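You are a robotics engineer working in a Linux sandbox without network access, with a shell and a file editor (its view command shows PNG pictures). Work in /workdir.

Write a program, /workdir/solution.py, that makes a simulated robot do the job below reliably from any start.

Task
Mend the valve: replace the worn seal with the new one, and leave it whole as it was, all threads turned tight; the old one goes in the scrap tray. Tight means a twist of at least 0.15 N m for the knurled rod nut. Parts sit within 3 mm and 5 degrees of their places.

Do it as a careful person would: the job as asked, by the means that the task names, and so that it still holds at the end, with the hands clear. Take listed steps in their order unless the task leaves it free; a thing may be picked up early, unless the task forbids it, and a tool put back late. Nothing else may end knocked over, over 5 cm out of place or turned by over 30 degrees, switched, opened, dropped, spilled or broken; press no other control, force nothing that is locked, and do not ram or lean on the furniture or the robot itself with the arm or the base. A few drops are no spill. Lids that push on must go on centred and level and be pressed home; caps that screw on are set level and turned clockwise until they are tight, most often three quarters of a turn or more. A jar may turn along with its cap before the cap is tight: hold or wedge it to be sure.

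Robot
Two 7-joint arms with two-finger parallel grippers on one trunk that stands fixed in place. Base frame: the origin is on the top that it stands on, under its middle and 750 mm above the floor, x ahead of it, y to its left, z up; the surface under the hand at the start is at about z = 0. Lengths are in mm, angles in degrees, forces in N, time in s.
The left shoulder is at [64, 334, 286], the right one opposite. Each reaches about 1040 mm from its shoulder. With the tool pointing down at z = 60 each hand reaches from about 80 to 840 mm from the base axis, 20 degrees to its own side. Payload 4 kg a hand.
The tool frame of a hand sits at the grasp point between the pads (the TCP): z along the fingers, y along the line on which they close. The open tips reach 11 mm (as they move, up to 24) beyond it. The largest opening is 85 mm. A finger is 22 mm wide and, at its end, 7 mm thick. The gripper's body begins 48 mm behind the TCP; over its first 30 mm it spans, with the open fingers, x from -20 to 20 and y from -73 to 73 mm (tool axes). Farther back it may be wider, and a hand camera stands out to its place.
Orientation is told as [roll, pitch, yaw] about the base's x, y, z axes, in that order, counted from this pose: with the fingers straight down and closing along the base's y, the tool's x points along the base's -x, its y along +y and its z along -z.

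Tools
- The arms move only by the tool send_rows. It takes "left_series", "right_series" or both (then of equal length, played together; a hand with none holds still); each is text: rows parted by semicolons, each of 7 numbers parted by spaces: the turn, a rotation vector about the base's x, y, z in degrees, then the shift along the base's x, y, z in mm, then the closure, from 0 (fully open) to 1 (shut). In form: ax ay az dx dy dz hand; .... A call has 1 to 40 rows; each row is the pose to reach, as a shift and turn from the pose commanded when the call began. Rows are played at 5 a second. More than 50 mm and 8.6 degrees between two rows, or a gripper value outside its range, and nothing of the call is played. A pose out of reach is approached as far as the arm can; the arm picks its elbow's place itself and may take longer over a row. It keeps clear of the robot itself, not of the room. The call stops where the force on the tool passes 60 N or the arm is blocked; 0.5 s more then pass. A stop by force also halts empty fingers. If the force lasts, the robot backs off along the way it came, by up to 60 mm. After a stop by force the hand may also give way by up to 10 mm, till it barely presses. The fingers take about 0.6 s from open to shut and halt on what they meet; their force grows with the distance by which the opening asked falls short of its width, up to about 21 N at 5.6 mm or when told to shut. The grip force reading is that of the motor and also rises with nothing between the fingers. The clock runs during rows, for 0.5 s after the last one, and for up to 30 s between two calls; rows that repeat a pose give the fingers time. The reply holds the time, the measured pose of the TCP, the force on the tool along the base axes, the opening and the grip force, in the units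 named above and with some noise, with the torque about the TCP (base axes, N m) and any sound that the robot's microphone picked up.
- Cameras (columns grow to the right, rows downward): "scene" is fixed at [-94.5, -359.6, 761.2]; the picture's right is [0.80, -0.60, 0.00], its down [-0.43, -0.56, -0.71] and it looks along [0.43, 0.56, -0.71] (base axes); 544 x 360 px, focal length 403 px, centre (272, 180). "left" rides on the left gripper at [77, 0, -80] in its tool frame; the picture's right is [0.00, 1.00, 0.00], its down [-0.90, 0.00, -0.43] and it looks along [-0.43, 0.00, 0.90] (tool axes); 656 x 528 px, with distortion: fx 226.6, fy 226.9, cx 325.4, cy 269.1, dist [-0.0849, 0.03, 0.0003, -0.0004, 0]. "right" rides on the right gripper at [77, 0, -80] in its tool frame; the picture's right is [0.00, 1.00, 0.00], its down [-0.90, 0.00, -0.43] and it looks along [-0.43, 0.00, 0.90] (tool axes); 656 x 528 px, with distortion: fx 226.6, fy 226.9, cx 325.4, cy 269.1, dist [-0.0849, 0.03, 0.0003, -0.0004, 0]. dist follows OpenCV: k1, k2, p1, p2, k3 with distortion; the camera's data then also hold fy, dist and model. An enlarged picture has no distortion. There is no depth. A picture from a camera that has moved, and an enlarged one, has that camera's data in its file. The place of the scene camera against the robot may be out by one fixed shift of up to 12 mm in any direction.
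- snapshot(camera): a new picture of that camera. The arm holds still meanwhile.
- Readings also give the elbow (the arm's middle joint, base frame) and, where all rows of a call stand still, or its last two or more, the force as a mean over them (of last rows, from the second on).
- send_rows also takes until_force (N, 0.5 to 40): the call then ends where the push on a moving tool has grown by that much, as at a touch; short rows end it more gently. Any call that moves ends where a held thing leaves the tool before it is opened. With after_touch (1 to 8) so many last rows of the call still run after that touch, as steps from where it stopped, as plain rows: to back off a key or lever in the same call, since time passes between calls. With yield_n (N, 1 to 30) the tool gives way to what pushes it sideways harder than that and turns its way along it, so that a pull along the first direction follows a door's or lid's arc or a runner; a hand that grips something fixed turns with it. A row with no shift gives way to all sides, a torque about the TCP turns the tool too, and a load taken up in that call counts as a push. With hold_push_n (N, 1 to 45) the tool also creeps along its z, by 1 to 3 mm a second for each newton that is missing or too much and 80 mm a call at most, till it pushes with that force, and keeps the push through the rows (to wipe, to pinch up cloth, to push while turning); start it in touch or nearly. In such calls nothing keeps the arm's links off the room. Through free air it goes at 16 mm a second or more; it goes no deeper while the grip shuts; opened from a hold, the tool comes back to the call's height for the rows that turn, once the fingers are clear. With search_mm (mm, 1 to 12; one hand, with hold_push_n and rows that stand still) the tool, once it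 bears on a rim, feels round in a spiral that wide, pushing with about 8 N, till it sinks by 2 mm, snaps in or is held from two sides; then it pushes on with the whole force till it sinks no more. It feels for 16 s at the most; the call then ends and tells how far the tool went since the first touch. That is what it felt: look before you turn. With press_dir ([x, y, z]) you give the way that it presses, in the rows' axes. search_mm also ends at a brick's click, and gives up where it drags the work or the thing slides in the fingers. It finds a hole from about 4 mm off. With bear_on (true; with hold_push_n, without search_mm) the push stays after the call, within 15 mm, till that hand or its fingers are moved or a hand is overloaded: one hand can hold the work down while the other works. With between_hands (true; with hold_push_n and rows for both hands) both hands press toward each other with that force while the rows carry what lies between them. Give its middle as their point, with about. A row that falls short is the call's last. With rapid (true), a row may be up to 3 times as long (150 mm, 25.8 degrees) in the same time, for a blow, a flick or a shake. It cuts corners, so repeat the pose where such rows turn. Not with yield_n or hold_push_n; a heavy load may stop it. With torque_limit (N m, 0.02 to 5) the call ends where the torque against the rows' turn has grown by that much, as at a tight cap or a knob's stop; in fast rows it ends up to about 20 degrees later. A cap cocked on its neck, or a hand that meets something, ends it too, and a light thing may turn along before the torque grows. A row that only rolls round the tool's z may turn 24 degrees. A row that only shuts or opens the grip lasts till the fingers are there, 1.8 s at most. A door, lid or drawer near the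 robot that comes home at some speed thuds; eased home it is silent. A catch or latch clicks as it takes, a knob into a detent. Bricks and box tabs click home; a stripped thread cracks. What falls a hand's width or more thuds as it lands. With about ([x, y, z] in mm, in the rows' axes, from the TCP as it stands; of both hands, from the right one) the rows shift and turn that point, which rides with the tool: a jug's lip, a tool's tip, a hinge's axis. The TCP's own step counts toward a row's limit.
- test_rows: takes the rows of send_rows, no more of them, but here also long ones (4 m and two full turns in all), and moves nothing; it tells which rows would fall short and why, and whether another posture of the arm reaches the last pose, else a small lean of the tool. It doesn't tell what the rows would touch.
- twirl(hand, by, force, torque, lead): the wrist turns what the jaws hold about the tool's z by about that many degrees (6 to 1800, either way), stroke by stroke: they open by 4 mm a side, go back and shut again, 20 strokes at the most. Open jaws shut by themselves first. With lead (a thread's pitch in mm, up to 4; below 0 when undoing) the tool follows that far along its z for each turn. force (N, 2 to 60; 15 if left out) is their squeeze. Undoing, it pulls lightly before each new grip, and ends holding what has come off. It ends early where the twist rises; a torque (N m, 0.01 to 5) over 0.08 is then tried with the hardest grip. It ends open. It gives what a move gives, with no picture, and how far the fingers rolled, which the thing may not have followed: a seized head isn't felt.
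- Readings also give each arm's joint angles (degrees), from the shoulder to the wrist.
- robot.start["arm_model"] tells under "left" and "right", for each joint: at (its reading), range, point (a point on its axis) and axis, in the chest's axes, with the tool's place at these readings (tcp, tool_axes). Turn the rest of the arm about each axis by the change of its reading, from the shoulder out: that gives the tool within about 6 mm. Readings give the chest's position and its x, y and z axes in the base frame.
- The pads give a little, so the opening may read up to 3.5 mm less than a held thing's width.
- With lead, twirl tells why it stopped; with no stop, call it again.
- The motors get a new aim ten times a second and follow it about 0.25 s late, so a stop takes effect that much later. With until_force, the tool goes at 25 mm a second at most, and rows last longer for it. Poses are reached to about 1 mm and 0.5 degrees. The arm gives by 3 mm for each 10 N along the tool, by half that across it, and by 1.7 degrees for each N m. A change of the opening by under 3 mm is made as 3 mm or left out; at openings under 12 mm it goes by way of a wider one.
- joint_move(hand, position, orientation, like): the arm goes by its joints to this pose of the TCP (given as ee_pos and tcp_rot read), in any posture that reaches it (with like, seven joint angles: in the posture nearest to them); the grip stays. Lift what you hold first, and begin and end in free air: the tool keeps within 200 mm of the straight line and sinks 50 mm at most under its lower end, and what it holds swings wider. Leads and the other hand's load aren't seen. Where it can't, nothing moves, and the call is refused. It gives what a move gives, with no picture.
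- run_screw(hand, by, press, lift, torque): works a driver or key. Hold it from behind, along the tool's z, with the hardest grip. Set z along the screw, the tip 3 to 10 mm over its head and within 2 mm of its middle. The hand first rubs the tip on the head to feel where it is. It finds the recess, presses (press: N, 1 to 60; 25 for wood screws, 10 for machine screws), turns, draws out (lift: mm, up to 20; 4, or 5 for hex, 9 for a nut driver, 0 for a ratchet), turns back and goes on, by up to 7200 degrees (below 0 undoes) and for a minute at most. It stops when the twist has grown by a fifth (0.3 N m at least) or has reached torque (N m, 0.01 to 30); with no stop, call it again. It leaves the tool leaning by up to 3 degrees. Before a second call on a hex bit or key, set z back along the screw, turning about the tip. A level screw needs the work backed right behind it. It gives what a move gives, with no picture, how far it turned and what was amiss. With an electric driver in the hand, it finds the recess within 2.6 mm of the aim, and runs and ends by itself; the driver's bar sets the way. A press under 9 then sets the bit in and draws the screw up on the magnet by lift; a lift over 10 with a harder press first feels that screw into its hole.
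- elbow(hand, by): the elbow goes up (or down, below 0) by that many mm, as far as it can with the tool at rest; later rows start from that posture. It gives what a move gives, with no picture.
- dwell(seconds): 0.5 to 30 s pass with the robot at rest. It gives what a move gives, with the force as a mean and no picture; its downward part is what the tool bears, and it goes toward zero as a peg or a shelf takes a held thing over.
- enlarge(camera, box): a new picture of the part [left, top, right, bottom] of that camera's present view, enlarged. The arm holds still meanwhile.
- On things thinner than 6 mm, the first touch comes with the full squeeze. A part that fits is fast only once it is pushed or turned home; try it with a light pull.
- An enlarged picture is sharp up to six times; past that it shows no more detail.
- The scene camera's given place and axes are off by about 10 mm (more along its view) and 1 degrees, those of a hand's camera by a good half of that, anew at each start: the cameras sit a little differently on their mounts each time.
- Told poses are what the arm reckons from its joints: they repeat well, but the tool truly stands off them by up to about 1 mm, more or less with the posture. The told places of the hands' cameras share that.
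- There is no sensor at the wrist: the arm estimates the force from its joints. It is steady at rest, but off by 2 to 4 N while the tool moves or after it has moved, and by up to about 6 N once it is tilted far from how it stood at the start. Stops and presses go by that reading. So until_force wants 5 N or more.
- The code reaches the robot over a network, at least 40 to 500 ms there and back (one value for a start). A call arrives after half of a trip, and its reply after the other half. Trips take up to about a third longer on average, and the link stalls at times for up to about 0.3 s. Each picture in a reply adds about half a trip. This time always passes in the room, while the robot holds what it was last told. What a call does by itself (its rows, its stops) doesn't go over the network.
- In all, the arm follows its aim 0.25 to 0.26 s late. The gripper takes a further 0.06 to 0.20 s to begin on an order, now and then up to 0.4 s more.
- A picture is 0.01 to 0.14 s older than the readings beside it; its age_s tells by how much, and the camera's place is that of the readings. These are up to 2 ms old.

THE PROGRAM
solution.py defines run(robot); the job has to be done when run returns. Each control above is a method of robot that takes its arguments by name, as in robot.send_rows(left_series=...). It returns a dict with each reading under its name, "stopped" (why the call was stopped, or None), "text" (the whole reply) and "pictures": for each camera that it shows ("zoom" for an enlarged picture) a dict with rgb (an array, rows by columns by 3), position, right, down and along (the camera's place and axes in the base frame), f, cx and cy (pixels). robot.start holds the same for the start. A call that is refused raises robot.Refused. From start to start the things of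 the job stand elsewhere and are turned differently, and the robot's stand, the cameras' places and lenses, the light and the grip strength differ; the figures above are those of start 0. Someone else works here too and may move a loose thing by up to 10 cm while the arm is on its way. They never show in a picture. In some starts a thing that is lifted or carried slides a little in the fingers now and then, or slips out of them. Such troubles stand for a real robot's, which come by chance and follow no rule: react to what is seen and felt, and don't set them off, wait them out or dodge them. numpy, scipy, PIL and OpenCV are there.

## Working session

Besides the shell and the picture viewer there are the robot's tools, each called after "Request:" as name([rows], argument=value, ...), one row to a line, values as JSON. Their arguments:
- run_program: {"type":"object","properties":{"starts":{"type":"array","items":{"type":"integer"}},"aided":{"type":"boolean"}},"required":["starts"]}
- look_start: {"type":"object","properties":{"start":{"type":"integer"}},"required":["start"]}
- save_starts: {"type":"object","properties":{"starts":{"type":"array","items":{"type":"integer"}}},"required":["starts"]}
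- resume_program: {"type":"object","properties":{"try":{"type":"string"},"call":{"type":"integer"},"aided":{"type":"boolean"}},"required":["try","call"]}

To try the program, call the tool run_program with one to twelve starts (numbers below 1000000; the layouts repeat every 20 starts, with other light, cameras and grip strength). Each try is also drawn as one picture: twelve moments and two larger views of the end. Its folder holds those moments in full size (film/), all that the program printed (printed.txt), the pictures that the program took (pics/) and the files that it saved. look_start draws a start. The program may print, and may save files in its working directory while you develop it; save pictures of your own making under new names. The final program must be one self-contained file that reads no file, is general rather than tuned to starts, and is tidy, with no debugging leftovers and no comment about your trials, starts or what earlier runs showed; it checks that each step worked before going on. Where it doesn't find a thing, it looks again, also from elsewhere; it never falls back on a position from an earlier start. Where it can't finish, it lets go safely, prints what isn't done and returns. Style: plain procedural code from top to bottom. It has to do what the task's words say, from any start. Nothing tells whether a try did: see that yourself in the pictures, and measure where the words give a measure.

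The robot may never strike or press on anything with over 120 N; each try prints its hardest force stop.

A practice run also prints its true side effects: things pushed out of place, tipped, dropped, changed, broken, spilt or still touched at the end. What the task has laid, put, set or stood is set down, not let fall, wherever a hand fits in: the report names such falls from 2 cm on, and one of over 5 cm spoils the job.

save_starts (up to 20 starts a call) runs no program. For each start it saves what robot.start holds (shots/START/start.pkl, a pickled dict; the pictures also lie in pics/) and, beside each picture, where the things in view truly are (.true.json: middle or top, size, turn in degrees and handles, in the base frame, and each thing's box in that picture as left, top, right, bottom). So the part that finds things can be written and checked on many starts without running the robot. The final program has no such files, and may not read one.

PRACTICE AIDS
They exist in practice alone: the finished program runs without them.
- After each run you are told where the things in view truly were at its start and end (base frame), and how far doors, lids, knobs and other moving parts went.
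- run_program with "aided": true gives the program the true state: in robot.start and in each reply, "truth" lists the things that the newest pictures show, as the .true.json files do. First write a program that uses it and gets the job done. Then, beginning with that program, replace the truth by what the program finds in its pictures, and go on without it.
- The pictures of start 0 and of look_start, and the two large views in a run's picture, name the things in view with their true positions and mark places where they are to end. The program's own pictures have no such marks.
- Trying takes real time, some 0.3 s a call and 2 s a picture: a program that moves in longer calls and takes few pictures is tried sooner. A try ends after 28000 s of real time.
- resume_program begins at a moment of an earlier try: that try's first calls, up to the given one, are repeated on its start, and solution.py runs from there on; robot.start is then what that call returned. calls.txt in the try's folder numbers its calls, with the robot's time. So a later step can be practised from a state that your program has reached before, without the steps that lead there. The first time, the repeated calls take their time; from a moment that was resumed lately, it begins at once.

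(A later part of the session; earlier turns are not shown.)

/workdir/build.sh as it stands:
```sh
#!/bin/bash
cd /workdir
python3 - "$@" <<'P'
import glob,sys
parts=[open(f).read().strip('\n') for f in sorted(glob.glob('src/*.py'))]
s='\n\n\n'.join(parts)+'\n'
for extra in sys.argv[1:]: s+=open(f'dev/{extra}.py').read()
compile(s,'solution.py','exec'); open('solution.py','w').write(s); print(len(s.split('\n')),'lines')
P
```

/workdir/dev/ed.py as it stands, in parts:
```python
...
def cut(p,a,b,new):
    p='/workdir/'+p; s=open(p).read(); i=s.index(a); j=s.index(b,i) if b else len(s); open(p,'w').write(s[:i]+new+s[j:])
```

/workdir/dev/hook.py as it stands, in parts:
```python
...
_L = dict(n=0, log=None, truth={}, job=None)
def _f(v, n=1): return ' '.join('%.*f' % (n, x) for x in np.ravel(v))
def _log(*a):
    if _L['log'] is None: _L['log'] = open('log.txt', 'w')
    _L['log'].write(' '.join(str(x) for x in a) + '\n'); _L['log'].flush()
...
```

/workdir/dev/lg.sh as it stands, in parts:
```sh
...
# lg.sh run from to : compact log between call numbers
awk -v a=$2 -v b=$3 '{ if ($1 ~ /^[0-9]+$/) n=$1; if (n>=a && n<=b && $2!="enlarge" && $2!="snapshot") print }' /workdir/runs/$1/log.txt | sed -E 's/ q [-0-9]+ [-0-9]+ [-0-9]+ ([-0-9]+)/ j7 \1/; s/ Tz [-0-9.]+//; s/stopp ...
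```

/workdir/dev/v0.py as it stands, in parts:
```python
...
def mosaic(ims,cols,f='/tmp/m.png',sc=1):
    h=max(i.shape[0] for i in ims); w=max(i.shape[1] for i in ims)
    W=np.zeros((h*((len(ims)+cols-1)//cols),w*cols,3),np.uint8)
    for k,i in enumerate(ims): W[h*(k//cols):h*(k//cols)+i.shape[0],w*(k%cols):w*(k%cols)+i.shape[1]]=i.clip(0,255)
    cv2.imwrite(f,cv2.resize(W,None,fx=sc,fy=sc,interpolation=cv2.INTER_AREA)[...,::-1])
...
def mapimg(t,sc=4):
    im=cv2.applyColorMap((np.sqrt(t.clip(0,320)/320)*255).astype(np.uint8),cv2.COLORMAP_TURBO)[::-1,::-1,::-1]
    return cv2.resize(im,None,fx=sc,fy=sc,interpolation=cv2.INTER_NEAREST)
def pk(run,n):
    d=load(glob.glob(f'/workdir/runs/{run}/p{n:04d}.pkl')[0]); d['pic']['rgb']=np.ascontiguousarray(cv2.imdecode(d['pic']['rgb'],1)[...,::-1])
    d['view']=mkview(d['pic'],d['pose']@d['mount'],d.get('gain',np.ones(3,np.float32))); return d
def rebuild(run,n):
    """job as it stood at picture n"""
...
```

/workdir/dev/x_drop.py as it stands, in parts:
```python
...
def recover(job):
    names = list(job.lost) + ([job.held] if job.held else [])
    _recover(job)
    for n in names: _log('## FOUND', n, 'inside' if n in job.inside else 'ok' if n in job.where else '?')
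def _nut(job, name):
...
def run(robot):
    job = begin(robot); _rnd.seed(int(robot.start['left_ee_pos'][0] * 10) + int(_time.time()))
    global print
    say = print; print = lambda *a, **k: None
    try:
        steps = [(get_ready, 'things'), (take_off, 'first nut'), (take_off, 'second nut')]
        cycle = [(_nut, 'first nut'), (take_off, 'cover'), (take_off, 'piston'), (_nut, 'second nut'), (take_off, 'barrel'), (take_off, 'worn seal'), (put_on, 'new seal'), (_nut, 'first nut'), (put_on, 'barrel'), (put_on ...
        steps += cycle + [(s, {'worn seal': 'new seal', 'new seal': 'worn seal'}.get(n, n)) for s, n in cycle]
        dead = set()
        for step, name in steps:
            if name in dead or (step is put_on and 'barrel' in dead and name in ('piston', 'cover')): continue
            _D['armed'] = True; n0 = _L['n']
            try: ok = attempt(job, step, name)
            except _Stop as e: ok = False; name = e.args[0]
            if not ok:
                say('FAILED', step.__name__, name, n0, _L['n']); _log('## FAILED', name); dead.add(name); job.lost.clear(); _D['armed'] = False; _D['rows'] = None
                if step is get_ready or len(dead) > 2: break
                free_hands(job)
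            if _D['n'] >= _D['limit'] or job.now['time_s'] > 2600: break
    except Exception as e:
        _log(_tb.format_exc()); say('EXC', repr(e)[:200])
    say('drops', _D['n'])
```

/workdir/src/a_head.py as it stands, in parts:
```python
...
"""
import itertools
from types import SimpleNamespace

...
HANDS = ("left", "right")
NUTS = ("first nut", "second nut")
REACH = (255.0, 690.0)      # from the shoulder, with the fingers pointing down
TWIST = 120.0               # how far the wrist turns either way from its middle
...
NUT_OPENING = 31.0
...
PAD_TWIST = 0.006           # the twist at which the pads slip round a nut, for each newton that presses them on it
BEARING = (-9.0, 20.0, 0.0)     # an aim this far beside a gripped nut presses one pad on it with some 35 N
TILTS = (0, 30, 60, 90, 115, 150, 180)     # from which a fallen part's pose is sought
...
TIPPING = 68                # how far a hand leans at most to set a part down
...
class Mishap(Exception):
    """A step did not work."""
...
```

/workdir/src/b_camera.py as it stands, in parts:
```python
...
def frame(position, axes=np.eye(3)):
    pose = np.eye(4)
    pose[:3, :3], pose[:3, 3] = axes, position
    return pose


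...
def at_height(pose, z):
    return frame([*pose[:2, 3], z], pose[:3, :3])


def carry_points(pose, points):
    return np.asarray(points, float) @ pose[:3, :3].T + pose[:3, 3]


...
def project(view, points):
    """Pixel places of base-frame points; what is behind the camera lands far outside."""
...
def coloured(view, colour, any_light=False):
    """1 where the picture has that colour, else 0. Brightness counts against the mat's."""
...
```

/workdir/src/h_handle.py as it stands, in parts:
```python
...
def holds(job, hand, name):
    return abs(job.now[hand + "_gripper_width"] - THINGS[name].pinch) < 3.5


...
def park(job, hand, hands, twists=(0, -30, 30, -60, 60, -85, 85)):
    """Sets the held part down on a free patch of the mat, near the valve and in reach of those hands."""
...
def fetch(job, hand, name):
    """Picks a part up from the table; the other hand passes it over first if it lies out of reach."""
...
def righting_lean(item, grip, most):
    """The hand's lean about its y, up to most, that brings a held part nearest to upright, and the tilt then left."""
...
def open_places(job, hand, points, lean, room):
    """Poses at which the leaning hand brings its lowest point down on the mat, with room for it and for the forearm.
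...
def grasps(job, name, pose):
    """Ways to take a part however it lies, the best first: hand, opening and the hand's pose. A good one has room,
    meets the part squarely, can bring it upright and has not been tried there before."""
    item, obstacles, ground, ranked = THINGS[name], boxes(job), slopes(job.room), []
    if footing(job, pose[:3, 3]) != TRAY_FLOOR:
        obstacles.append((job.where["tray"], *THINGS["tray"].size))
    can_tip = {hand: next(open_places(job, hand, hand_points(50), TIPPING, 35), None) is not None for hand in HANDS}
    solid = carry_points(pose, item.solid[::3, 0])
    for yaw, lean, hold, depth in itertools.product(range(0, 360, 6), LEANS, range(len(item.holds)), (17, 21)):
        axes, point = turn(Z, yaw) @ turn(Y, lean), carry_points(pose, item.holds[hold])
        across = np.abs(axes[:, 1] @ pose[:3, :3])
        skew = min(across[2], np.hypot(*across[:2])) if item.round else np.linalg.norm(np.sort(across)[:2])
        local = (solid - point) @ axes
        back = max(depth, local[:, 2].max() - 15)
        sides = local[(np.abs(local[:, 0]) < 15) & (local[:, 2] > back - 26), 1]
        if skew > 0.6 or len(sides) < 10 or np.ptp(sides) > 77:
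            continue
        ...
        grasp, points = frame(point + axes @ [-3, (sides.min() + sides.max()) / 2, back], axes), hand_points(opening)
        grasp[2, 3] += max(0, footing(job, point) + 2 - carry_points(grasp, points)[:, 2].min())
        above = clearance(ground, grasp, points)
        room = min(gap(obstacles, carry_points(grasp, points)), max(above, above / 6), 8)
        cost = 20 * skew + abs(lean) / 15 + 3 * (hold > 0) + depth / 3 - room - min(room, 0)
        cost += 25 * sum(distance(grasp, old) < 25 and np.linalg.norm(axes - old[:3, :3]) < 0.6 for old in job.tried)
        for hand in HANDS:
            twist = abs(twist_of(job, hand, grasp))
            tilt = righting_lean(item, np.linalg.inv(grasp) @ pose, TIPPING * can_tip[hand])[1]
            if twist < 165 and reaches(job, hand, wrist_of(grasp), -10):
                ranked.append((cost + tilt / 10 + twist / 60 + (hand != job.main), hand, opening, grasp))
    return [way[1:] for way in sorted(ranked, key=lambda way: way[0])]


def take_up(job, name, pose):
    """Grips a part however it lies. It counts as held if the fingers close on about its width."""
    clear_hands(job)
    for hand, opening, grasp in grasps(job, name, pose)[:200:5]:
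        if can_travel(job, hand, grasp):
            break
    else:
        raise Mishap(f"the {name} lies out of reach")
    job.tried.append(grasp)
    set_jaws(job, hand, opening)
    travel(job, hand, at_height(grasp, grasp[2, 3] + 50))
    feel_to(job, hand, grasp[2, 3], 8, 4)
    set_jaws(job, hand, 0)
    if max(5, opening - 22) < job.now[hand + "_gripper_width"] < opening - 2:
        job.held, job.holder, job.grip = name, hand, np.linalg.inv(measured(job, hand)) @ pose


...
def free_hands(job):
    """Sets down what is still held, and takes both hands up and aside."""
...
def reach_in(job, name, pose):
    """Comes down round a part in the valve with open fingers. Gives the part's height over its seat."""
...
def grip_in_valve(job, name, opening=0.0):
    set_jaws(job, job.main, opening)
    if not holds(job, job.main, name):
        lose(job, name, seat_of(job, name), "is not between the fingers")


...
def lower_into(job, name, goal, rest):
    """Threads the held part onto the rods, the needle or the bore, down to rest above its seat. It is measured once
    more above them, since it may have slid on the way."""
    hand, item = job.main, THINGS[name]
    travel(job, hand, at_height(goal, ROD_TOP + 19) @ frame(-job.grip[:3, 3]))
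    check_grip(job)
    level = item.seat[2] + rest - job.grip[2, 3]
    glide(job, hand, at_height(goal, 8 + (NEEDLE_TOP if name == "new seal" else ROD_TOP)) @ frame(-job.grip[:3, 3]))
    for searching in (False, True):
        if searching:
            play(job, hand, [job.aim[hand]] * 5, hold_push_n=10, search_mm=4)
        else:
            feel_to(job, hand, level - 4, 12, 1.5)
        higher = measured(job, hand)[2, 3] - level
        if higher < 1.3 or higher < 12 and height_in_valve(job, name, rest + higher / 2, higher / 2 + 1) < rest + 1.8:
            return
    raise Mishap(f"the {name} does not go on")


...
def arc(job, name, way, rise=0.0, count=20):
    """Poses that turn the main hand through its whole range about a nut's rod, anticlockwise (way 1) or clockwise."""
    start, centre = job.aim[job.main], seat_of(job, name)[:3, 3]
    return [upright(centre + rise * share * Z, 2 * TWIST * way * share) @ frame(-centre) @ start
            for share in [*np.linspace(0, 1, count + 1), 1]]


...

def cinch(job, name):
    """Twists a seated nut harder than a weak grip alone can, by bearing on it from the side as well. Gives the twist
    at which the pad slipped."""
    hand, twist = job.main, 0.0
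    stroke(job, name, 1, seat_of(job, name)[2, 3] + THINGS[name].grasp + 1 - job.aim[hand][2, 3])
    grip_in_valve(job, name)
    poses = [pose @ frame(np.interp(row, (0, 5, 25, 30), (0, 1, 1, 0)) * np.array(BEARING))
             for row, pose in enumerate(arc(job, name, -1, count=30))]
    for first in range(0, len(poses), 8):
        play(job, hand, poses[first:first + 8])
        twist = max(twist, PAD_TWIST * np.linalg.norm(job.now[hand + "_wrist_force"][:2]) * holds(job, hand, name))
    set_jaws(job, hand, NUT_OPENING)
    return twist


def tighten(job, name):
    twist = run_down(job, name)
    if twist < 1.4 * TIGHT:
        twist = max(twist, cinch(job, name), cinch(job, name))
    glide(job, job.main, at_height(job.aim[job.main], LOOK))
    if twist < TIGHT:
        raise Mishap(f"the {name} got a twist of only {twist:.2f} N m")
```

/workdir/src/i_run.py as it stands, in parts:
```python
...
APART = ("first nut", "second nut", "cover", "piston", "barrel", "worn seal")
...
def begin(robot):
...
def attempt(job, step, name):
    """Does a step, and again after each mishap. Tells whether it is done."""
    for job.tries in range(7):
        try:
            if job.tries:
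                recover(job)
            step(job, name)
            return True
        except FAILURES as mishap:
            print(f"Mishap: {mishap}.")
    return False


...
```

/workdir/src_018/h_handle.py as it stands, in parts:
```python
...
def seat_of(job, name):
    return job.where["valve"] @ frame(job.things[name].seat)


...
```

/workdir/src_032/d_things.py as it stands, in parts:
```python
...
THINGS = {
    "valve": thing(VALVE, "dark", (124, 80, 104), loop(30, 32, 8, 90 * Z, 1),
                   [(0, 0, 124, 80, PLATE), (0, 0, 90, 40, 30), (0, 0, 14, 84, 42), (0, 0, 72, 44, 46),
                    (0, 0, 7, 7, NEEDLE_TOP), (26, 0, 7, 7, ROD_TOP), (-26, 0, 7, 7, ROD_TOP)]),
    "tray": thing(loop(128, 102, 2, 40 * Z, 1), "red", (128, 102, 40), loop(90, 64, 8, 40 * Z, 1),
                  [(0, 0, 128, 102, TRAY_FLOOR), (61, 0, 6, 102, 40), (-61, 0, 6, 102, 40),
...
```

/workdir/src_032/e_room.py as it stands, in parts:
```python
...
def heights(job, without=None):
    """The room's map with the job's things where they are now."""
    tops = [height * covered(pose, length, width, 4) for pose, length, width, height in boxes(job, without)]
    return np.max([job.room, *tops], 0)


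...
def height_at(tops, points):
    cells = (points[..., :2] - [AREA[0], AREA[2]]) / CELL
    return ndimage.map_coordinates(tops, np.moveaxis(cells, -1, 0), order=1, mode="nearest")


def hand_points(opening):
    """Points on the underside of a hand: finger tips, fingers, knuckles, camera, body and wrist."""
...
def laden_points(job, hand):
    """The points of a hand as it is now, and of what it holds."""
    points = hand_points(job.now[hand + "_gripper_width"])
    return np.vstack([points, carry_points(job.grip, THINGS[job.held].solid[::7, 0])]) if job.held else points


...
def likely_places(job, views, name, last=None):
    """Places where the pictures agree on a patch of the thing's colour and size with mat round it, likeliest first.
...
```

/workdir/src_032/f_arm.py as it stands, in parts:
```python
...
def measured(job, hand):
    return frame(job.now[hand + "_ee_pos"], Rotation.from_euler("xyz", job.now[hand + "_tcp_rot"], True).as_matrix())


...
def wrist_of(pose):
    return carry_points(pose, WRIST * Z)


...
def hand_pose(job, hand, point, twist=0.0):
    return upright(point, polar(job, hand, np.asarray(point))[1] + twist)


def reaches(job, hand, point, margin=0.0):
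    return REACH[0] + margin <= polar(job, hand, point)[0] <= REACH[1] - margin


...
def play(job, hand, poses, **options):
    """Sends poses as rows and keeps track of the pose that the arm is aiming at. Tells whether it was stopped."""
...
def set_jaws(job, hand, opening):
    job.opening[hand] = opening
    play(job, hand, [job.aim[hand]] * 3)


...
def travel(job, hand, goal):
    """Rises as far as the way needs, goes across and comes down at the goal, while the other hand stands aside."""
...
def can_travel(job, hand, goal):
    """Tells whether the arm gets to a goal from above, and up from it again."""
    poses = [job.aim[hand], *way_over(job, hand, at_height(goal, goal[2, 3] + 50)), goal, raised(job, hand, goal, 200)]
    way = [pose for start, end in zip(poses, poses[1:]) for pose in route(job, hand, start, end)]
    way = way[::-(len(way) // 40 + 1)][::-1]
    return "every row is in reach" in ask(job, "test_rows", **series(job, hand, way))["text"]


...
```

View /tmp/m.png

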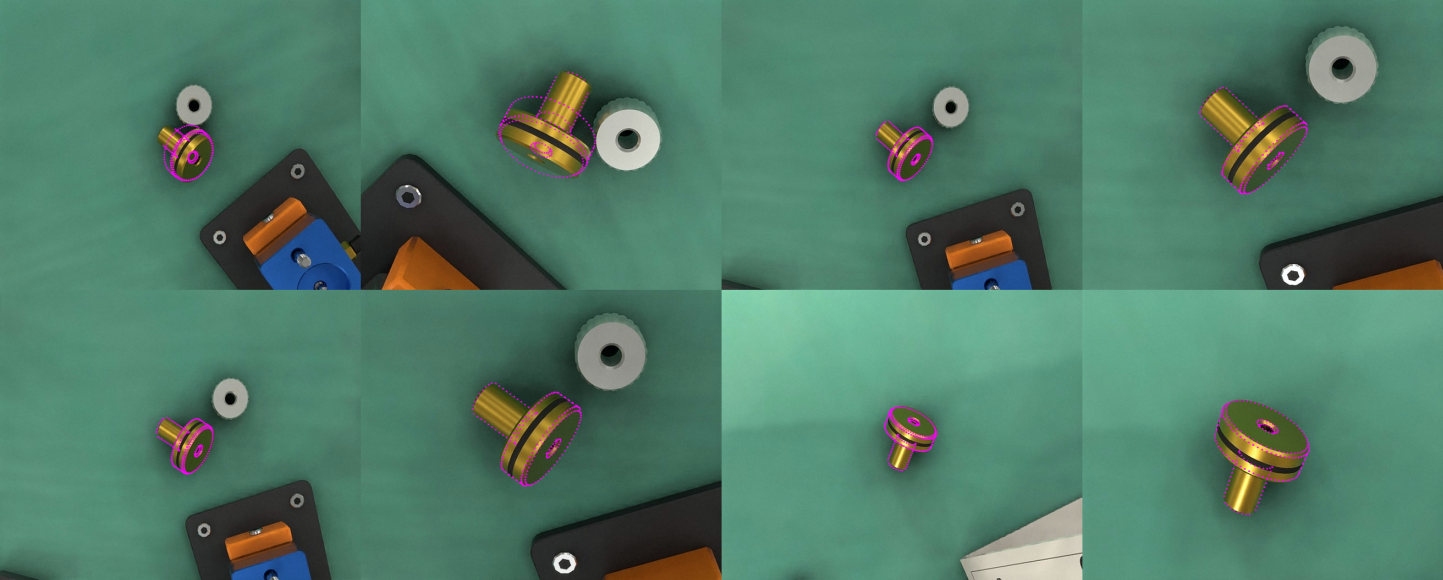

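```bash
cd /workdir && python3 - <<'E'
exec(open('dev/ed.py').read())
def rep(f,a,b):
    s=open('src/'+f).read(); assert s.count(a)==1,(f,a,s.count(a)); open('src/'+f,'w').write(s.replace(a,b))
rep('h_handle.py','''    can_tip = {hand: next(open_places(job, hand, hand_points(50), TIPPING, 35), None) is not None for hand in HANDS}
    solid = carry_points(pose, item.solid[::3, 0])
''','''    most = {hand: next((lean for lean in (TIPPING, 40) for _ in open_places(job, hand, hand_points(50), lean, 35)), 0)
            for hand in HANDS}
    solid, enough = carry_points(pose, item.solid[::3, 0]), max(35, np.degrees(np.arccos(pose[2, 2].clip(-1, 1))) - 65)
''')
rep('h_handle.py','''            tilt = righting_lean(item, np.linalg.inv(grasp) @ pose, TIPPING * can_tip[hand])[1]
            if twist < 165 and reaches(job, hand, wrist_of(grasp), -10):
                ranked.append((cost + tilt / 10 + twist / 60 + (hand != job.main), hand, opening, grasp))
''','''            if twist < 165 and reaches(job, hand, wrist_of(grasp), -10):
                tilt = righting_lean(item, np.linalg.inv(grasp) @ pose, most[hand])[1]
                total = cost + tilt / 10 + 5 * (tilt > enough) + twist / 60 + (hand != job.main)
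                ranked.append((total, hand, opening, grasp))
''')
rep('h_handle.py','''    if max(5, opening - 22) < job.now[hand + "_gripper_width"] < opening - 2:
''','''    if max(5, opening - 22) < job.now[hand + "_gripper_width"] < opening - 2 or holds(job, hand, name):
''')
cut('src/h_handle.py','def cinch(','def tighten(','''def cinch(job, name):
    """Twists a seated nut harder than a weak grip alone can, by bearing on it from the side as well. Gives the twist
    at which the pad slipped. The stroke may end early, where the other pad lifts off."""
    hand, twist = job.main, 0.0
    reach_in(job, name, hand_pose(job, hand, seat_of(job, name)[:3, 3], TWIST))
    grip_in_valve(job, name)
    poses = [pose @ frame(np.interp(row, (0, 5, 25, 30), (0, 1, 1, 0)) * np.array(BEARING))
             for row, pose in enumerate(arc(job, name, -1, count=30))]
    with contextlib.suppress(Mishap):
        for first in range(0, len(poses), 8):
            play(job, hand, poses[first:first + 8])
            push = np.linalg.norm(job.now[hand + "_wrist_force"][:2])
            twist = max(twist, PAD_TWIST * push * holds(job, hand, name))
    set_jaws(job, hand, NUT_OPENING)
    return twist


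''')
rep('a_head.py','import itertools\n','import contextlib\nimport itertools\n')
rep('a_head.py','BEARING = (-9.0, 20.0, 0.0) ','BEARING = (-9.0, 20.0, 1.0) ')
rep('i_run.py','for job.tries in range(7):','for job.tries in range(10):')
E
awk 'length>120' src/*.py; sed -n '/^def reach_in/,/^def grip_in/p;/^def tighten/,$p' src/h_handle.py
```

```text
def reach_in(job, name, pose):
    """Comes down round a part in the valve with open fingers. Gives the part's height over its seat."""
    hand, item = job.main, THINGS[name]
    travel(job, hand, at_height(pose, LOOK))
    height = height_in_valve(job, name, 3, 6)
    if feel_to(job, hand, item.seat[2] + max(height, 0) + item.grasp, 8, 5):
        lose(job, name, seat_of(job, name), "has something in the way of the fingers")
    return height


def grip_in_valve(job, name, opening=0.0):
def tighten(job, name):
    twist = run_down(job, name)
    if twist < 1.4 * TIGHT:
        twist = max(twist, cinch(job, name), cinch(job, name))
    glide(job, job.main, at_height(job.aim[job.main], LOOK))
    if twist < TIGHT:
        raise Mishap(f"the {name} got a twist of only {twist:.2f} N m")
```

```bash
cd /workdir && cat > dev/x_tip.py <<'E'


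# ======== experiment: parts laid on their sides
import random as _rnd
def _tip(job, name):
    if name not in job.where: return
    if job.tries: return
    hand = job.main
    fetch(job, hand, name)
    lean = _rnd.choice([70, 72])
    goals = list(itertools.islice(open_places(job, hand, laden_points(job, hand), lean, 35), 0, 200, 5)); _rnd.shuffle(goals)
    goal = next((g for g in goals if can_travel(job, hand, g)), None)
    if goal is None:
        _log('## NO ROOM TO TIP', name); park(job, hand, [hand]); return
    travel(job, hand, at_height(goal, goal[2, 3] + 35))
    job.lost[name], job.held = measured(job, hand) @ job.grip, None
    _log('## DROP', name, _f(job.lost[name][:3, 3], 0))
    set_jaws(job, hand, THINGS[name].pinch + 14)
    raise Mishap('tipped')
_recover = recover
def recover(job):
    names = list(job.lost) + ([job.held] if job.held else [])
    _recover(job)
    for n in names: _log('## FOUND', n, 'inside' if n in job.inside else 'ok' if n in job.where else '?')
def run(robot):
    job = begin(robot); _rnd.seed(int(robot.start['left_ee_pos'][0] * 10))
    global print
    say = print; print = lambda *a, **k: None
    try:
        steps = [(get_ready, 'things')] + [(take_off, n) for n in APART[:-1]]
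        steps += [(_tip, n) for n in ('piston', 'first nut', 'piston', 'cover', 'piston', 'new seal', 'barrel', 'piston')]
        for step, name in steps:
            n0, t0 = _L['n'], job.now['time_s']
            ok = attempt(job, step, name)
            if step is _tip: say(name, 'ok' if ok else 'FAILED', 'tries', job.tries, '%.0f s' % (job.now['time_s'] - t0), end='; ')
            if not ok: job.lost.clear(); free_hands(job)
            if job.now['time_s'] > 2400: break
    except Exception as e:
        _log(_tb.format_exc()); say('EXC', repr(e)[:200])
E
./build.sh hook x_tip
```

```text
1573 lines
```

Request:
run_program(starts=[341,342,344,347,352,356])

```text
start 341: the program ran to its end; ended at 858 s after 409 calls; force stops 0; side effects: none; picture: runs/039_start341/film.png
truly, at the start (base frame, mm): new seal middle [148.0, 147.0, 7.0], turned -136.0 degrees; air barrel middle [240.0, 72.0, 60.0], turned -90.0 degrees; brass piston middle [240.0, 72.0, 76.0], turned -90.0 degrees; end cover middle [240.0, 72.0, 82.0], turned -90.0 degrees; knurled rod nut middle [240.0, 98.0, 97.0], turned -90.0 degrees; knurled rod nut middle [240.0, 46.0, 97.0], turned -90.0 degrees; scrap tray top [240.0, -118.0, 4.0], turned -69.0 degrees; valve leaflet middle [443.0, -46.0, 133.0], turned -91.0 degrees; scrap tray middle [240.0, -118.0, 20.0], turned -69.0 degrees; parts box middle [690.0, 542.0, 23.0], turned -97.0 degrees
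truly, at the end (base frame, mm): new seal middle [150.0, 140.0, 7.0], turned -132.0 degrees; air barrel middle [260.0, 261.0, 14.0], turned -109.0 degrees; brass piston middle [140.0, 69.0, 15.0], turned 77.0 degrees; end cover middle [70.0, 120.0, 8.0], turned -91.0 degrees; knurled rod nut middle [240.0, 180.0, 7.0], turned 33.0 degrees; knurled rod nut middle [370.0, 250.0, 7.0], turned -138.0 degrees; worn seal middle [240.0, 72.0, 49.0], turned -90.0 degrees; scrap tray top [240.0, -118.0, 4.0], turned -69.0 degrees; scrap tray middle [240.0, -118.0, 20.0], turned -69.0 degrees; valve leaflet middle [443.0, -46.0, 133.0], turned -91.0 degrees
piston ok tries 0 26 s; first nut ok tries 0 32 s; piston ok tries 0 25 s; cover ok tries 0 22 s; piston ok tries 0 22 s; new seal ok tries 0 22 s; barrel ok tries 0 22 s; piston ok tries 0 22 s;

start 342: the program ran to its end; ended at 2478 s after 1074 calls; force stops 0; side effects: none; picture: runs/039_start342/film.png
truly, at the start (base frame, mm): new seal middle [230.0, -244.0, 7.0], turned -143.0 degrees; air barrel middle [380.0, 13.0, 60.0], turned 45.0 degrees; brass piston middle [380.0, 13.0, 76.0], turned 45.0 degrees; end cover middle [380.0, 13.0, 82.0], turned 45.0 degrees; knurled rod nut middle [362.0, -6.0, 97.0], turned 45.0 degrees; knurled rod nut middle [399.0, 31.0, 97.0], turned 45.0 degrees; scrap tray top [581.0, 204.0, 4.0], turned 45.0 degrees; valve leaflet middle [252.0, 208.0, 133.0], turned 43.0 degrees; scrap tray middle [581.0, 204.0, 20.0], turned 45.0 degrees
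truly, at the end (base frame, mm): new seal middle [230.0, -244.0, 7.0], turned -143.0 degrees; air barrel middle [520.0, 39.0, 14.0], turned -2.0 degrees; brass piston middle [621.0, -55.0, 11.0], turned -141.0 degrees; end cover middle [214.0, -67.0, 8.0], turned -99.0 degrees; knurled rod nut middle [420.0, -80.0, 7.0], turned 132.0 degrees; knurled rod nut middle [474.0, -133.0, 7.0], turned -91.0 degrees; worn seal middle [380.0, 13.0, 49.0], turned 45.0 degrees; scrap tray top [581.0, 204.0, 4.0], turned 45.0 degrees; valve leaflet middle [252.0, 208.0, 133.0], turned 43.0 degrees
piston FAILED tries 9 1551 s; first nut ok tries 1 84 s; piston ok tries 0 0 s; cover ok tries 1 205 s;

start 344: the program ran to its end; ended at 1777 s after 760 calls; force stops 0; side effects: none; picture: runs/039_start344/film.png
truly, at the start (base frame, mm): new seal middle [402.0, 235.0, 7.0], turned 11.0 degrees; air barrel middle [240.0, 22.0, 60.0], turned -90.0 degrees; brass piston middle [240.0, 22.0, 76.0], turned -90.0 degrees; end cover middle [240.0, 22.0, 82.0], turned -90.0 degrees; knurled rod nut middle [240.0, 48.0, 97.0], turned -90.0 degrees; knurled rod nut middle [240.0, -4.0, 97.0], turned -90.0 degrees; scrap tray top [144.0, -194.0, 4.0], turned -62.0 degrees; valve leaflet middle [576.0, -1.0, 133.0], turned -82.0 degrees; parts box middle [690.0, 492.0, 23.0], turned -97.0 degrees
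truly, at the end (base frame, mm): new seal middle [423.0, 532.0, 7.0], turned -109.0 degrees; air barrel middle [339.0, 518.0, 14.0], turned 148.0 degrees; brass piston middle [119.0, 43.0, 15.0], turned -56.0 degrees; end cover middle [337.0, 144.0, 8.0], turned -102.0 degrees; knurled rod nut middle [331.0, 80.0, 7.0], turned -110.0 degrees; knurled rod nut middle [479.0, 434.0, 7.0], turned -103.0 degrees; worn seal middle [240.0, 22.0, 49.0], turned -90.0 degrees; scrap tray top [144.0, -194.0, 4.0], turned -62.0 degrees; scrap tray middle [144.0, -194.0, 20.0], turned -62.0 degrees
piston ok tries 1 230 s; first nut ok tries 1 74 s; piston ok tries 1 64 s; cover ok tries 1 179 s; piston ok tries 1 216 s; new seal ok tries 1 76 s; barrel ok tries 1 193 s; piston ok tries 1 243 s;

start 347: the program ran to its end; ended at 717 s after 355 calls; force stops 0; side effects: none; picture: runs/039_start347/film.png
truly, at the start (base frame, mm): new seal middle [275.0, 146.0, 7.0], turned 147.0 degrees; air barrel middle [190.0, 72.0, 60.0], turned -90.0 degrees; brass piston middle [190.0, 72.0, 76.0], turned -90.0 degrees; end cover middle [190.0, 72.0, 82.0], turned -90.0 degrees; knurled rod nut middle [190.0, 98.0, 97.0], turned -90.0 degrees; knurled rod nut middle [190.0, 46.0, 97.0], turned -90.0 degrees; scrap tray top [285.0, -161.0, 4.0], turned -74.0 degrees; valve leaflet middle [485.0, -18.0, 133.0], turned -84.0 degrees; scrap tray middle [285.0, -161.0, 20.0], turned -74.0 degrees; parts box middle [640.0, 542.0, 23.0], turned -97.0 degrees
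truly, at the end (base frame, mm): new seal middle [281.0, 130.0, 7.0], turned 152.0 degrees; air barrel middle [300.0, 209.0, 14.0], turned -144.0 degrees; brass piston middle [190.0, -51.0, 15.0], turned -115.0 degrees; end cover middle [190.0, 210.0, 8.0], turned -133.0 degrees; knurled rod nut middle [281.0, 49.0, 7.0], turned 50.0 degrees; knurled rod nut middle [101.0, 130.0, 7.0], turned 104.0 degrees; worn seal middle [190.0, 72.0, 49.0], turned -90.0 degrees; scrap tray top [285.0, -161.0, 4.0], turned -74.0 degrees; scrap tray middle [285.0, -161.0, 20.0], turned -74.0 degrees; valve leaflet middle [485.0, -18.0, 133.0], turned -84.0 degrees
piston ok tries 0 23 s; first nut ok tries 0 24 s; piston ok tries 0 24 s; cover ok tries 0 23 s; piston ok tries 0 23 s; new seal ok tries 0 22 s; barrel ok tries 0 24 s; piston ok tries 0 24 s;

start 352: the program ran to its end; ended at 2695 s after 996 calls; force stops 0; side effects: none; picture: runs/039_start352/film.png
truly, at the start (base frame, mm): new seal middle [230.0, 177.0, 7.0], turned -143.0 degrees; air barrel middle [240.0, 22.0, 60.0], turned -90.0 degrees; brass piston middle [240.0, 22.0, 76.0], turned -90.0 degrees; end cover middle [240.0, 22.0, 82.0], turned -90.0 degrees; knurled rod nut middle [240.0, 48.0, 97.0], turned -90.0 degrees; knurled rod nut middle [240.0, -4.0, 97.0], turned -90.0 degrees; scrap tray top [301.0, -184.0, 4.0], turned -58.0 degrees; valve leaflet middle [563.0, 91.0, 133.0], turned -77.0 degrees; scrap tray middle [301.0, -184.0, 20.0], turned -58.0 degrees; parts box middle [690.0, 492.0, 23.0], turned -97.0 degrees
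truly, at the end (base frame, mm): 
piston ok tries 1 82 s; first nut ok tries 2 384 s; piston ok tries 3 717 s; cover ok tries 1 196 s; piston ok tries 2 672 s;

start 356: the program ran to its end; ended at 2041 s after 793 calls; force stops 0; side effects: none; picture: runs/039_start356/film.png
truly, at the start (base frame, mm): new seal middle [172.0, 222.0, 7.0], turned -122.0 degrees; air barrel middle [190.0, -28.0, 60.0], turned -90.0 degrees; brass piston middle [190.0, -28.0, 76.0], turned -90.0 degrees; end cover middle [190.0, -28.0, 82.0], turned -90.0 degrees; knurled rod nut middle [190.0, -2.0, 97.0], turned -90.0 degrees; knurled rod nut middle [190.0, -54.0, 97.0], turned -90.0 degrees; scrap tray top [182.0, -188.0, 4.0], turned -70.0 degrees; valve leaflet middle [446.0, -68.0, 133.0], turned -101.0 degrees; scrap tray middle [182.0, -188.0, 20.0], turned -70.0 degrees
truly, at the end (base frame, mm): new seal middle [308.0, 152.0, 7.0], turned -89.0 degrees; air barrel middle [450.0, 362.0, 14.0], turned -39.0 degrees; brass piston middle [404.0, 495.0, 15.0], turned -50.0 degrees; end cover middle [290.0, 53.0, 8.0], turned -5.0 degrees; knurled rod nut middle [463.0, 463.0, 7.0], turned 53.0 degrees; knurled rod nut middle [209.0, 90.0, 7.0], turned 163.0 degrees; worn seal middle [190.0, -28.0, 49.0], turned -90.0 degrees; scrap tray top [178.0, -194.0, 4.0], turned -70.0 degrees; parts box middle [640.0, 442.0, 23.0], turned -97.0 degrees; parts box middle [640.0, 786.0, 23.0], turned -83.0 degrees; supply carton middle [615.0, -508.0, 55.0], turned -87.0 degrees
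piston ok tries 1 464 s; first nut ok tries 1 77 s; piston ok tries 1 168 s; cover ok tries 1 150 s; piston ok tries 1 81 s; new seal ok tries 1 197 s; barrel ok tries 1 204 s; piston ok tries 1 79 s;
```

```bash
cd /workdir; cat > dev/tips.sh <<'E'
#!/bin/bash
# compact story of recoveries
awk '/^## DROP/{printf "\n%s %s:", $3,$4} /^## SEEN/{printf " [%s]", $NF} /^## TOOK/{printf " %s,%s,%s@%d", $3,$4,$5,n; laid=0} /^!! MISHAP/&&!/tipped|forced/{s=$0; if (s~/left the tool/) s="SLIP"; else s=substr(s,11,45); printf " !%s@%d", s,n} /^## FOUND/{printf " OK"} /^[0-9]+ send/{n=$1; if ($4 ~ /until_=7/) printf " set%d", $12}' /workdir/runs/$1/log.txt; echo
E
chmod +x dev/tips.sh; for s in 342 344 352 356; do echo; echo == $s; dev/tips.sh 039_start$s; done
```

```text
== 342

piston 544: !the piston is not to be found@347 !the piston is not to be found@423 !the piston is not to be found@498 !the piston is not to be found@575 !the piston is not to be found@653 !the piston is not to be found@732 !the piston is not to be found@806 !the piston is not to be found@890 !the piston is not to be found@967
first nut: [t0] OK
cover 513: [t0] r,w71,lean-30@1047 set-30 [t0] OK

== 344

piston 418: [t115] l,w30,lean20@274 set68 [t115] l,w30,lean0@309 set68 [t0] OK
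first nut: [t0] OK
piston 413: [t0] OK
cover 528: [t0] l,w44,lean60@440 set60 [t0] OK
piston 427: [t90] l,w12,lean-0@539 set68 [t0] OK
new seal: [t0] OK
barrel 490: [t90] l,w44,lean-15@638 set68 [t0] OK
piston 401: [t115] MISS,w0,lean-30@706 [t115] r,w30,lean60@735 set-30 [t0] OK

== 352

piston 464: [t0] OK
first nut: [t90] r,w21,lean-15@354 set68 !joint_move was refused: it found no way there@366 [t0] r,w22,lean20@391 set20 [t0] OK
piston 465: [t115] MISS,w0,lean-15@458 [t115] !something is in the way of the right hand@484 [t115] r,w30,lean0@512 !the right hand fell short of its goal@518 set-29 [t115] r,w30,lean-0@587 set-30 [t115] r,w30,lean0@621 set-30 [t115] r,w30,lean-15@655 set68 [t0] OK OK
cover 405: [t0] r,w70,lean-15@723 set-14 [t0] OK
piston 551: [t115] !something is in the way of the right hand@830 [t115] l,w10,lean-30@860 set-30 [t90] l,w29,lean-0@897 set0 [t90] l,w29,lean-15@928 set0 [t90] l,w12,lean-15@970 set68 [t0] OK

== 356
 !SLIP@234 [t0] OK
piston 472: [t115] l,w14,lean-15@295 set67 [t115] l,w14,lean-15@329 set68 [t115] l,w31,lean-15@365 set-30 [t115] l,w30,lean-30@399 set68 [t0] OK
first nut: [t0] OK
piston 501: [t0] l,w30,lean-15@500 set-14 [t0] OK !the cover is not between the fingers@532 [t0] l,w70,lean-0@559 set0 [t0] OK
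piston 416: [t0] OK
new seal: [t0] l,w28,lean40@673 set39 [t0] OK
barrel 454: [t90] l,w44,lean-15@739 [t0] OK
piston 380: [t0] OK
```

```bash
cd /workdir && n=$(grep -n "## DROP piston" runs/039_start342/log.txt | head -1 | cut -d: -f1); sed -n "$n,+150p" runs/039_start342/log.txt | grep -v "enlarge\|snapshot" | sed -E 's/ q [-0-9]+ [-0-9]+ [-0-9]+ ([-0-9]+)/ j7 \1/; s/ Tz [-0-9.]+//; s/send //' | grep -v "^[0-9]* [lr] t" | cut -c1-140 | head -70
```

```text
## DROP piston 544 -94 48
!! MISHAP tipped
>> recover
>> free_hands
270 join l t676 | 369.3 499.9 399.8 | 0.0 0.1 -151.2 F -0.8 -0.1 1.4 w 36.0 0.1 j7 1
>> put_right piston
>> find piston
>> examine piston
     seen at 356 36 0 : 354 25 26 tilt 30 s0.00 []
>> examine piston
     seen at 381 13 86 : 389 30 106 tilt 60 s-0.00 []
>> examine piston
     seen at 399 31 86 : 394 32 106 tilt 60 s-0.00 []
>> examine piston
     seen at 362 -5 86 : 372 5 106 tilt 60 s-0.00 []
>> survey
292 join l t736 | 369.6 500.1 400.2 | -0.1 -0.1 -151.3 F -0.6 -0.2 0.8 w 36.0 0.1 j7 1
302 join r t753 | 369.2 -500.3 399.7 | 0.1 0.2 151.1 F -0.5 0.3 -0.3 w 85.3 0.0 j7 1
>> examine piston
     seen at 364 32 0 : 378 9 26 tilt 60 s-0.00 []
>> examine piston
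     seen at 381 13 86 : 385 12 106 tilt 60 s-0.00 []
>> examine piston
     seen at 399 31 86 : 395 35 106 tilt 60 s-0.00 []
>> examine piston
     seen at 362 -5 86 : 349 -15 106 tilt 60 s-0.00 []
>> survey
320 join l t796 | 369.6 499.8 399.7 | -0.1 -0.1 -151.1 F -0.1 1.3 0.6 w 36.0 0.0 j7 0
330 join r t814 | 369.8 -500.6 399.8 | 0.0 -0.2 151.5 F -0.5 0.5 0.1 w 85.3 0.1 j7 1
>> examine piston
     seen at 364 32 0 : 378 9 26 tilt 60 s-0.00 []
>> examine piston
     seen at 381 13 86 : 384 12 106 tilt 60 s-0.00 []
>> examine piston
     seen at 399 31 86 : 394 34 106 tilt 60 s-0.00 []
>> examine piston
     seen at 362 -5 86 : 347 -16 106 tilt 60 s-0.00 []
!! MISHAP the piston is not to be found
>> recover
>> free_hands
352 join l t860 | 369.0 499.9 400.1 | -0.1 0.1 -151.4 F -0.3 -1.2 1.4 w 36.0 0.1 j7 1
>> put_right piston
>> find piston
>> examine piston
     seen at 381 13 86 : 385 12 106 tilt 60 s-0.00 []
>> examine piston
     seen at 399 31 86 : 401 28 106 tilt 60 s-0.00 []
>> examine piston
     seen at 362 -5 86 : 349 -16 106 tilt 60 s-0.00 []
>> survey
368 join l t900 | 369.7 500.2 399.5 | 0.0 -0.1 -151.3 F 0.8 -1.7 1.2 w 36.0 0.0 j7 0
```

```bash
cd /workdir && grep snapshot runs/039_start342/calls.txt | sed -n 9,19p | tr '\n' ';'; cat > /tmp/a.py <<'E'
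exec(open('/workdir/dev/v0.py').read())
run='039_start342'
ns=[int(l.split()[0]) for l in open(f'/workdir/runs/{run}/calls.txt') if 'snapshot' in l][8:11]
job=rebuild(run,ns[0]); vs=[pk(run,n)['view'] for n in ns]
ims=[]
for v in vs:
    u=project(v,np.array([621,-55,11.])).astype(int); 
    c=v['rgb'].clip(0,255).astype(np.uint8); cv2.circle(c,u.tolist(),22,(255,0,255),1); ims.append(c)
    m=coloured(v,'brass'); print(u,m[u[1]-15:u[1]+15,u[0]-15:u[0]+15].sum())
ims.append(mapimg(heights(job),5))
print(height_at(job.room,np.array([[621,-55,0.]])), likely_places(job,vs,'piston',np.array([544,-94,0.]))[:5])
mosaic(ims,2,sc=0.9)
E
python3 /tmp/a.py
```

```text
272 681.7 s snapshot;274 685.7 s snapshot;276 689.8 s snapshot;294 738.3 s snapshot;296 742.0 s snapshot;298 745.0 s snapshot;300 747.7 s snapshot;304 756.2 s snapshot;306 759.9 s snapshot;308 762.9 s snapshot;310 765.5 s snapshot;[270 239] 81.0
[282 136] 138.0
[385 159] 109.0
[320.] []
```

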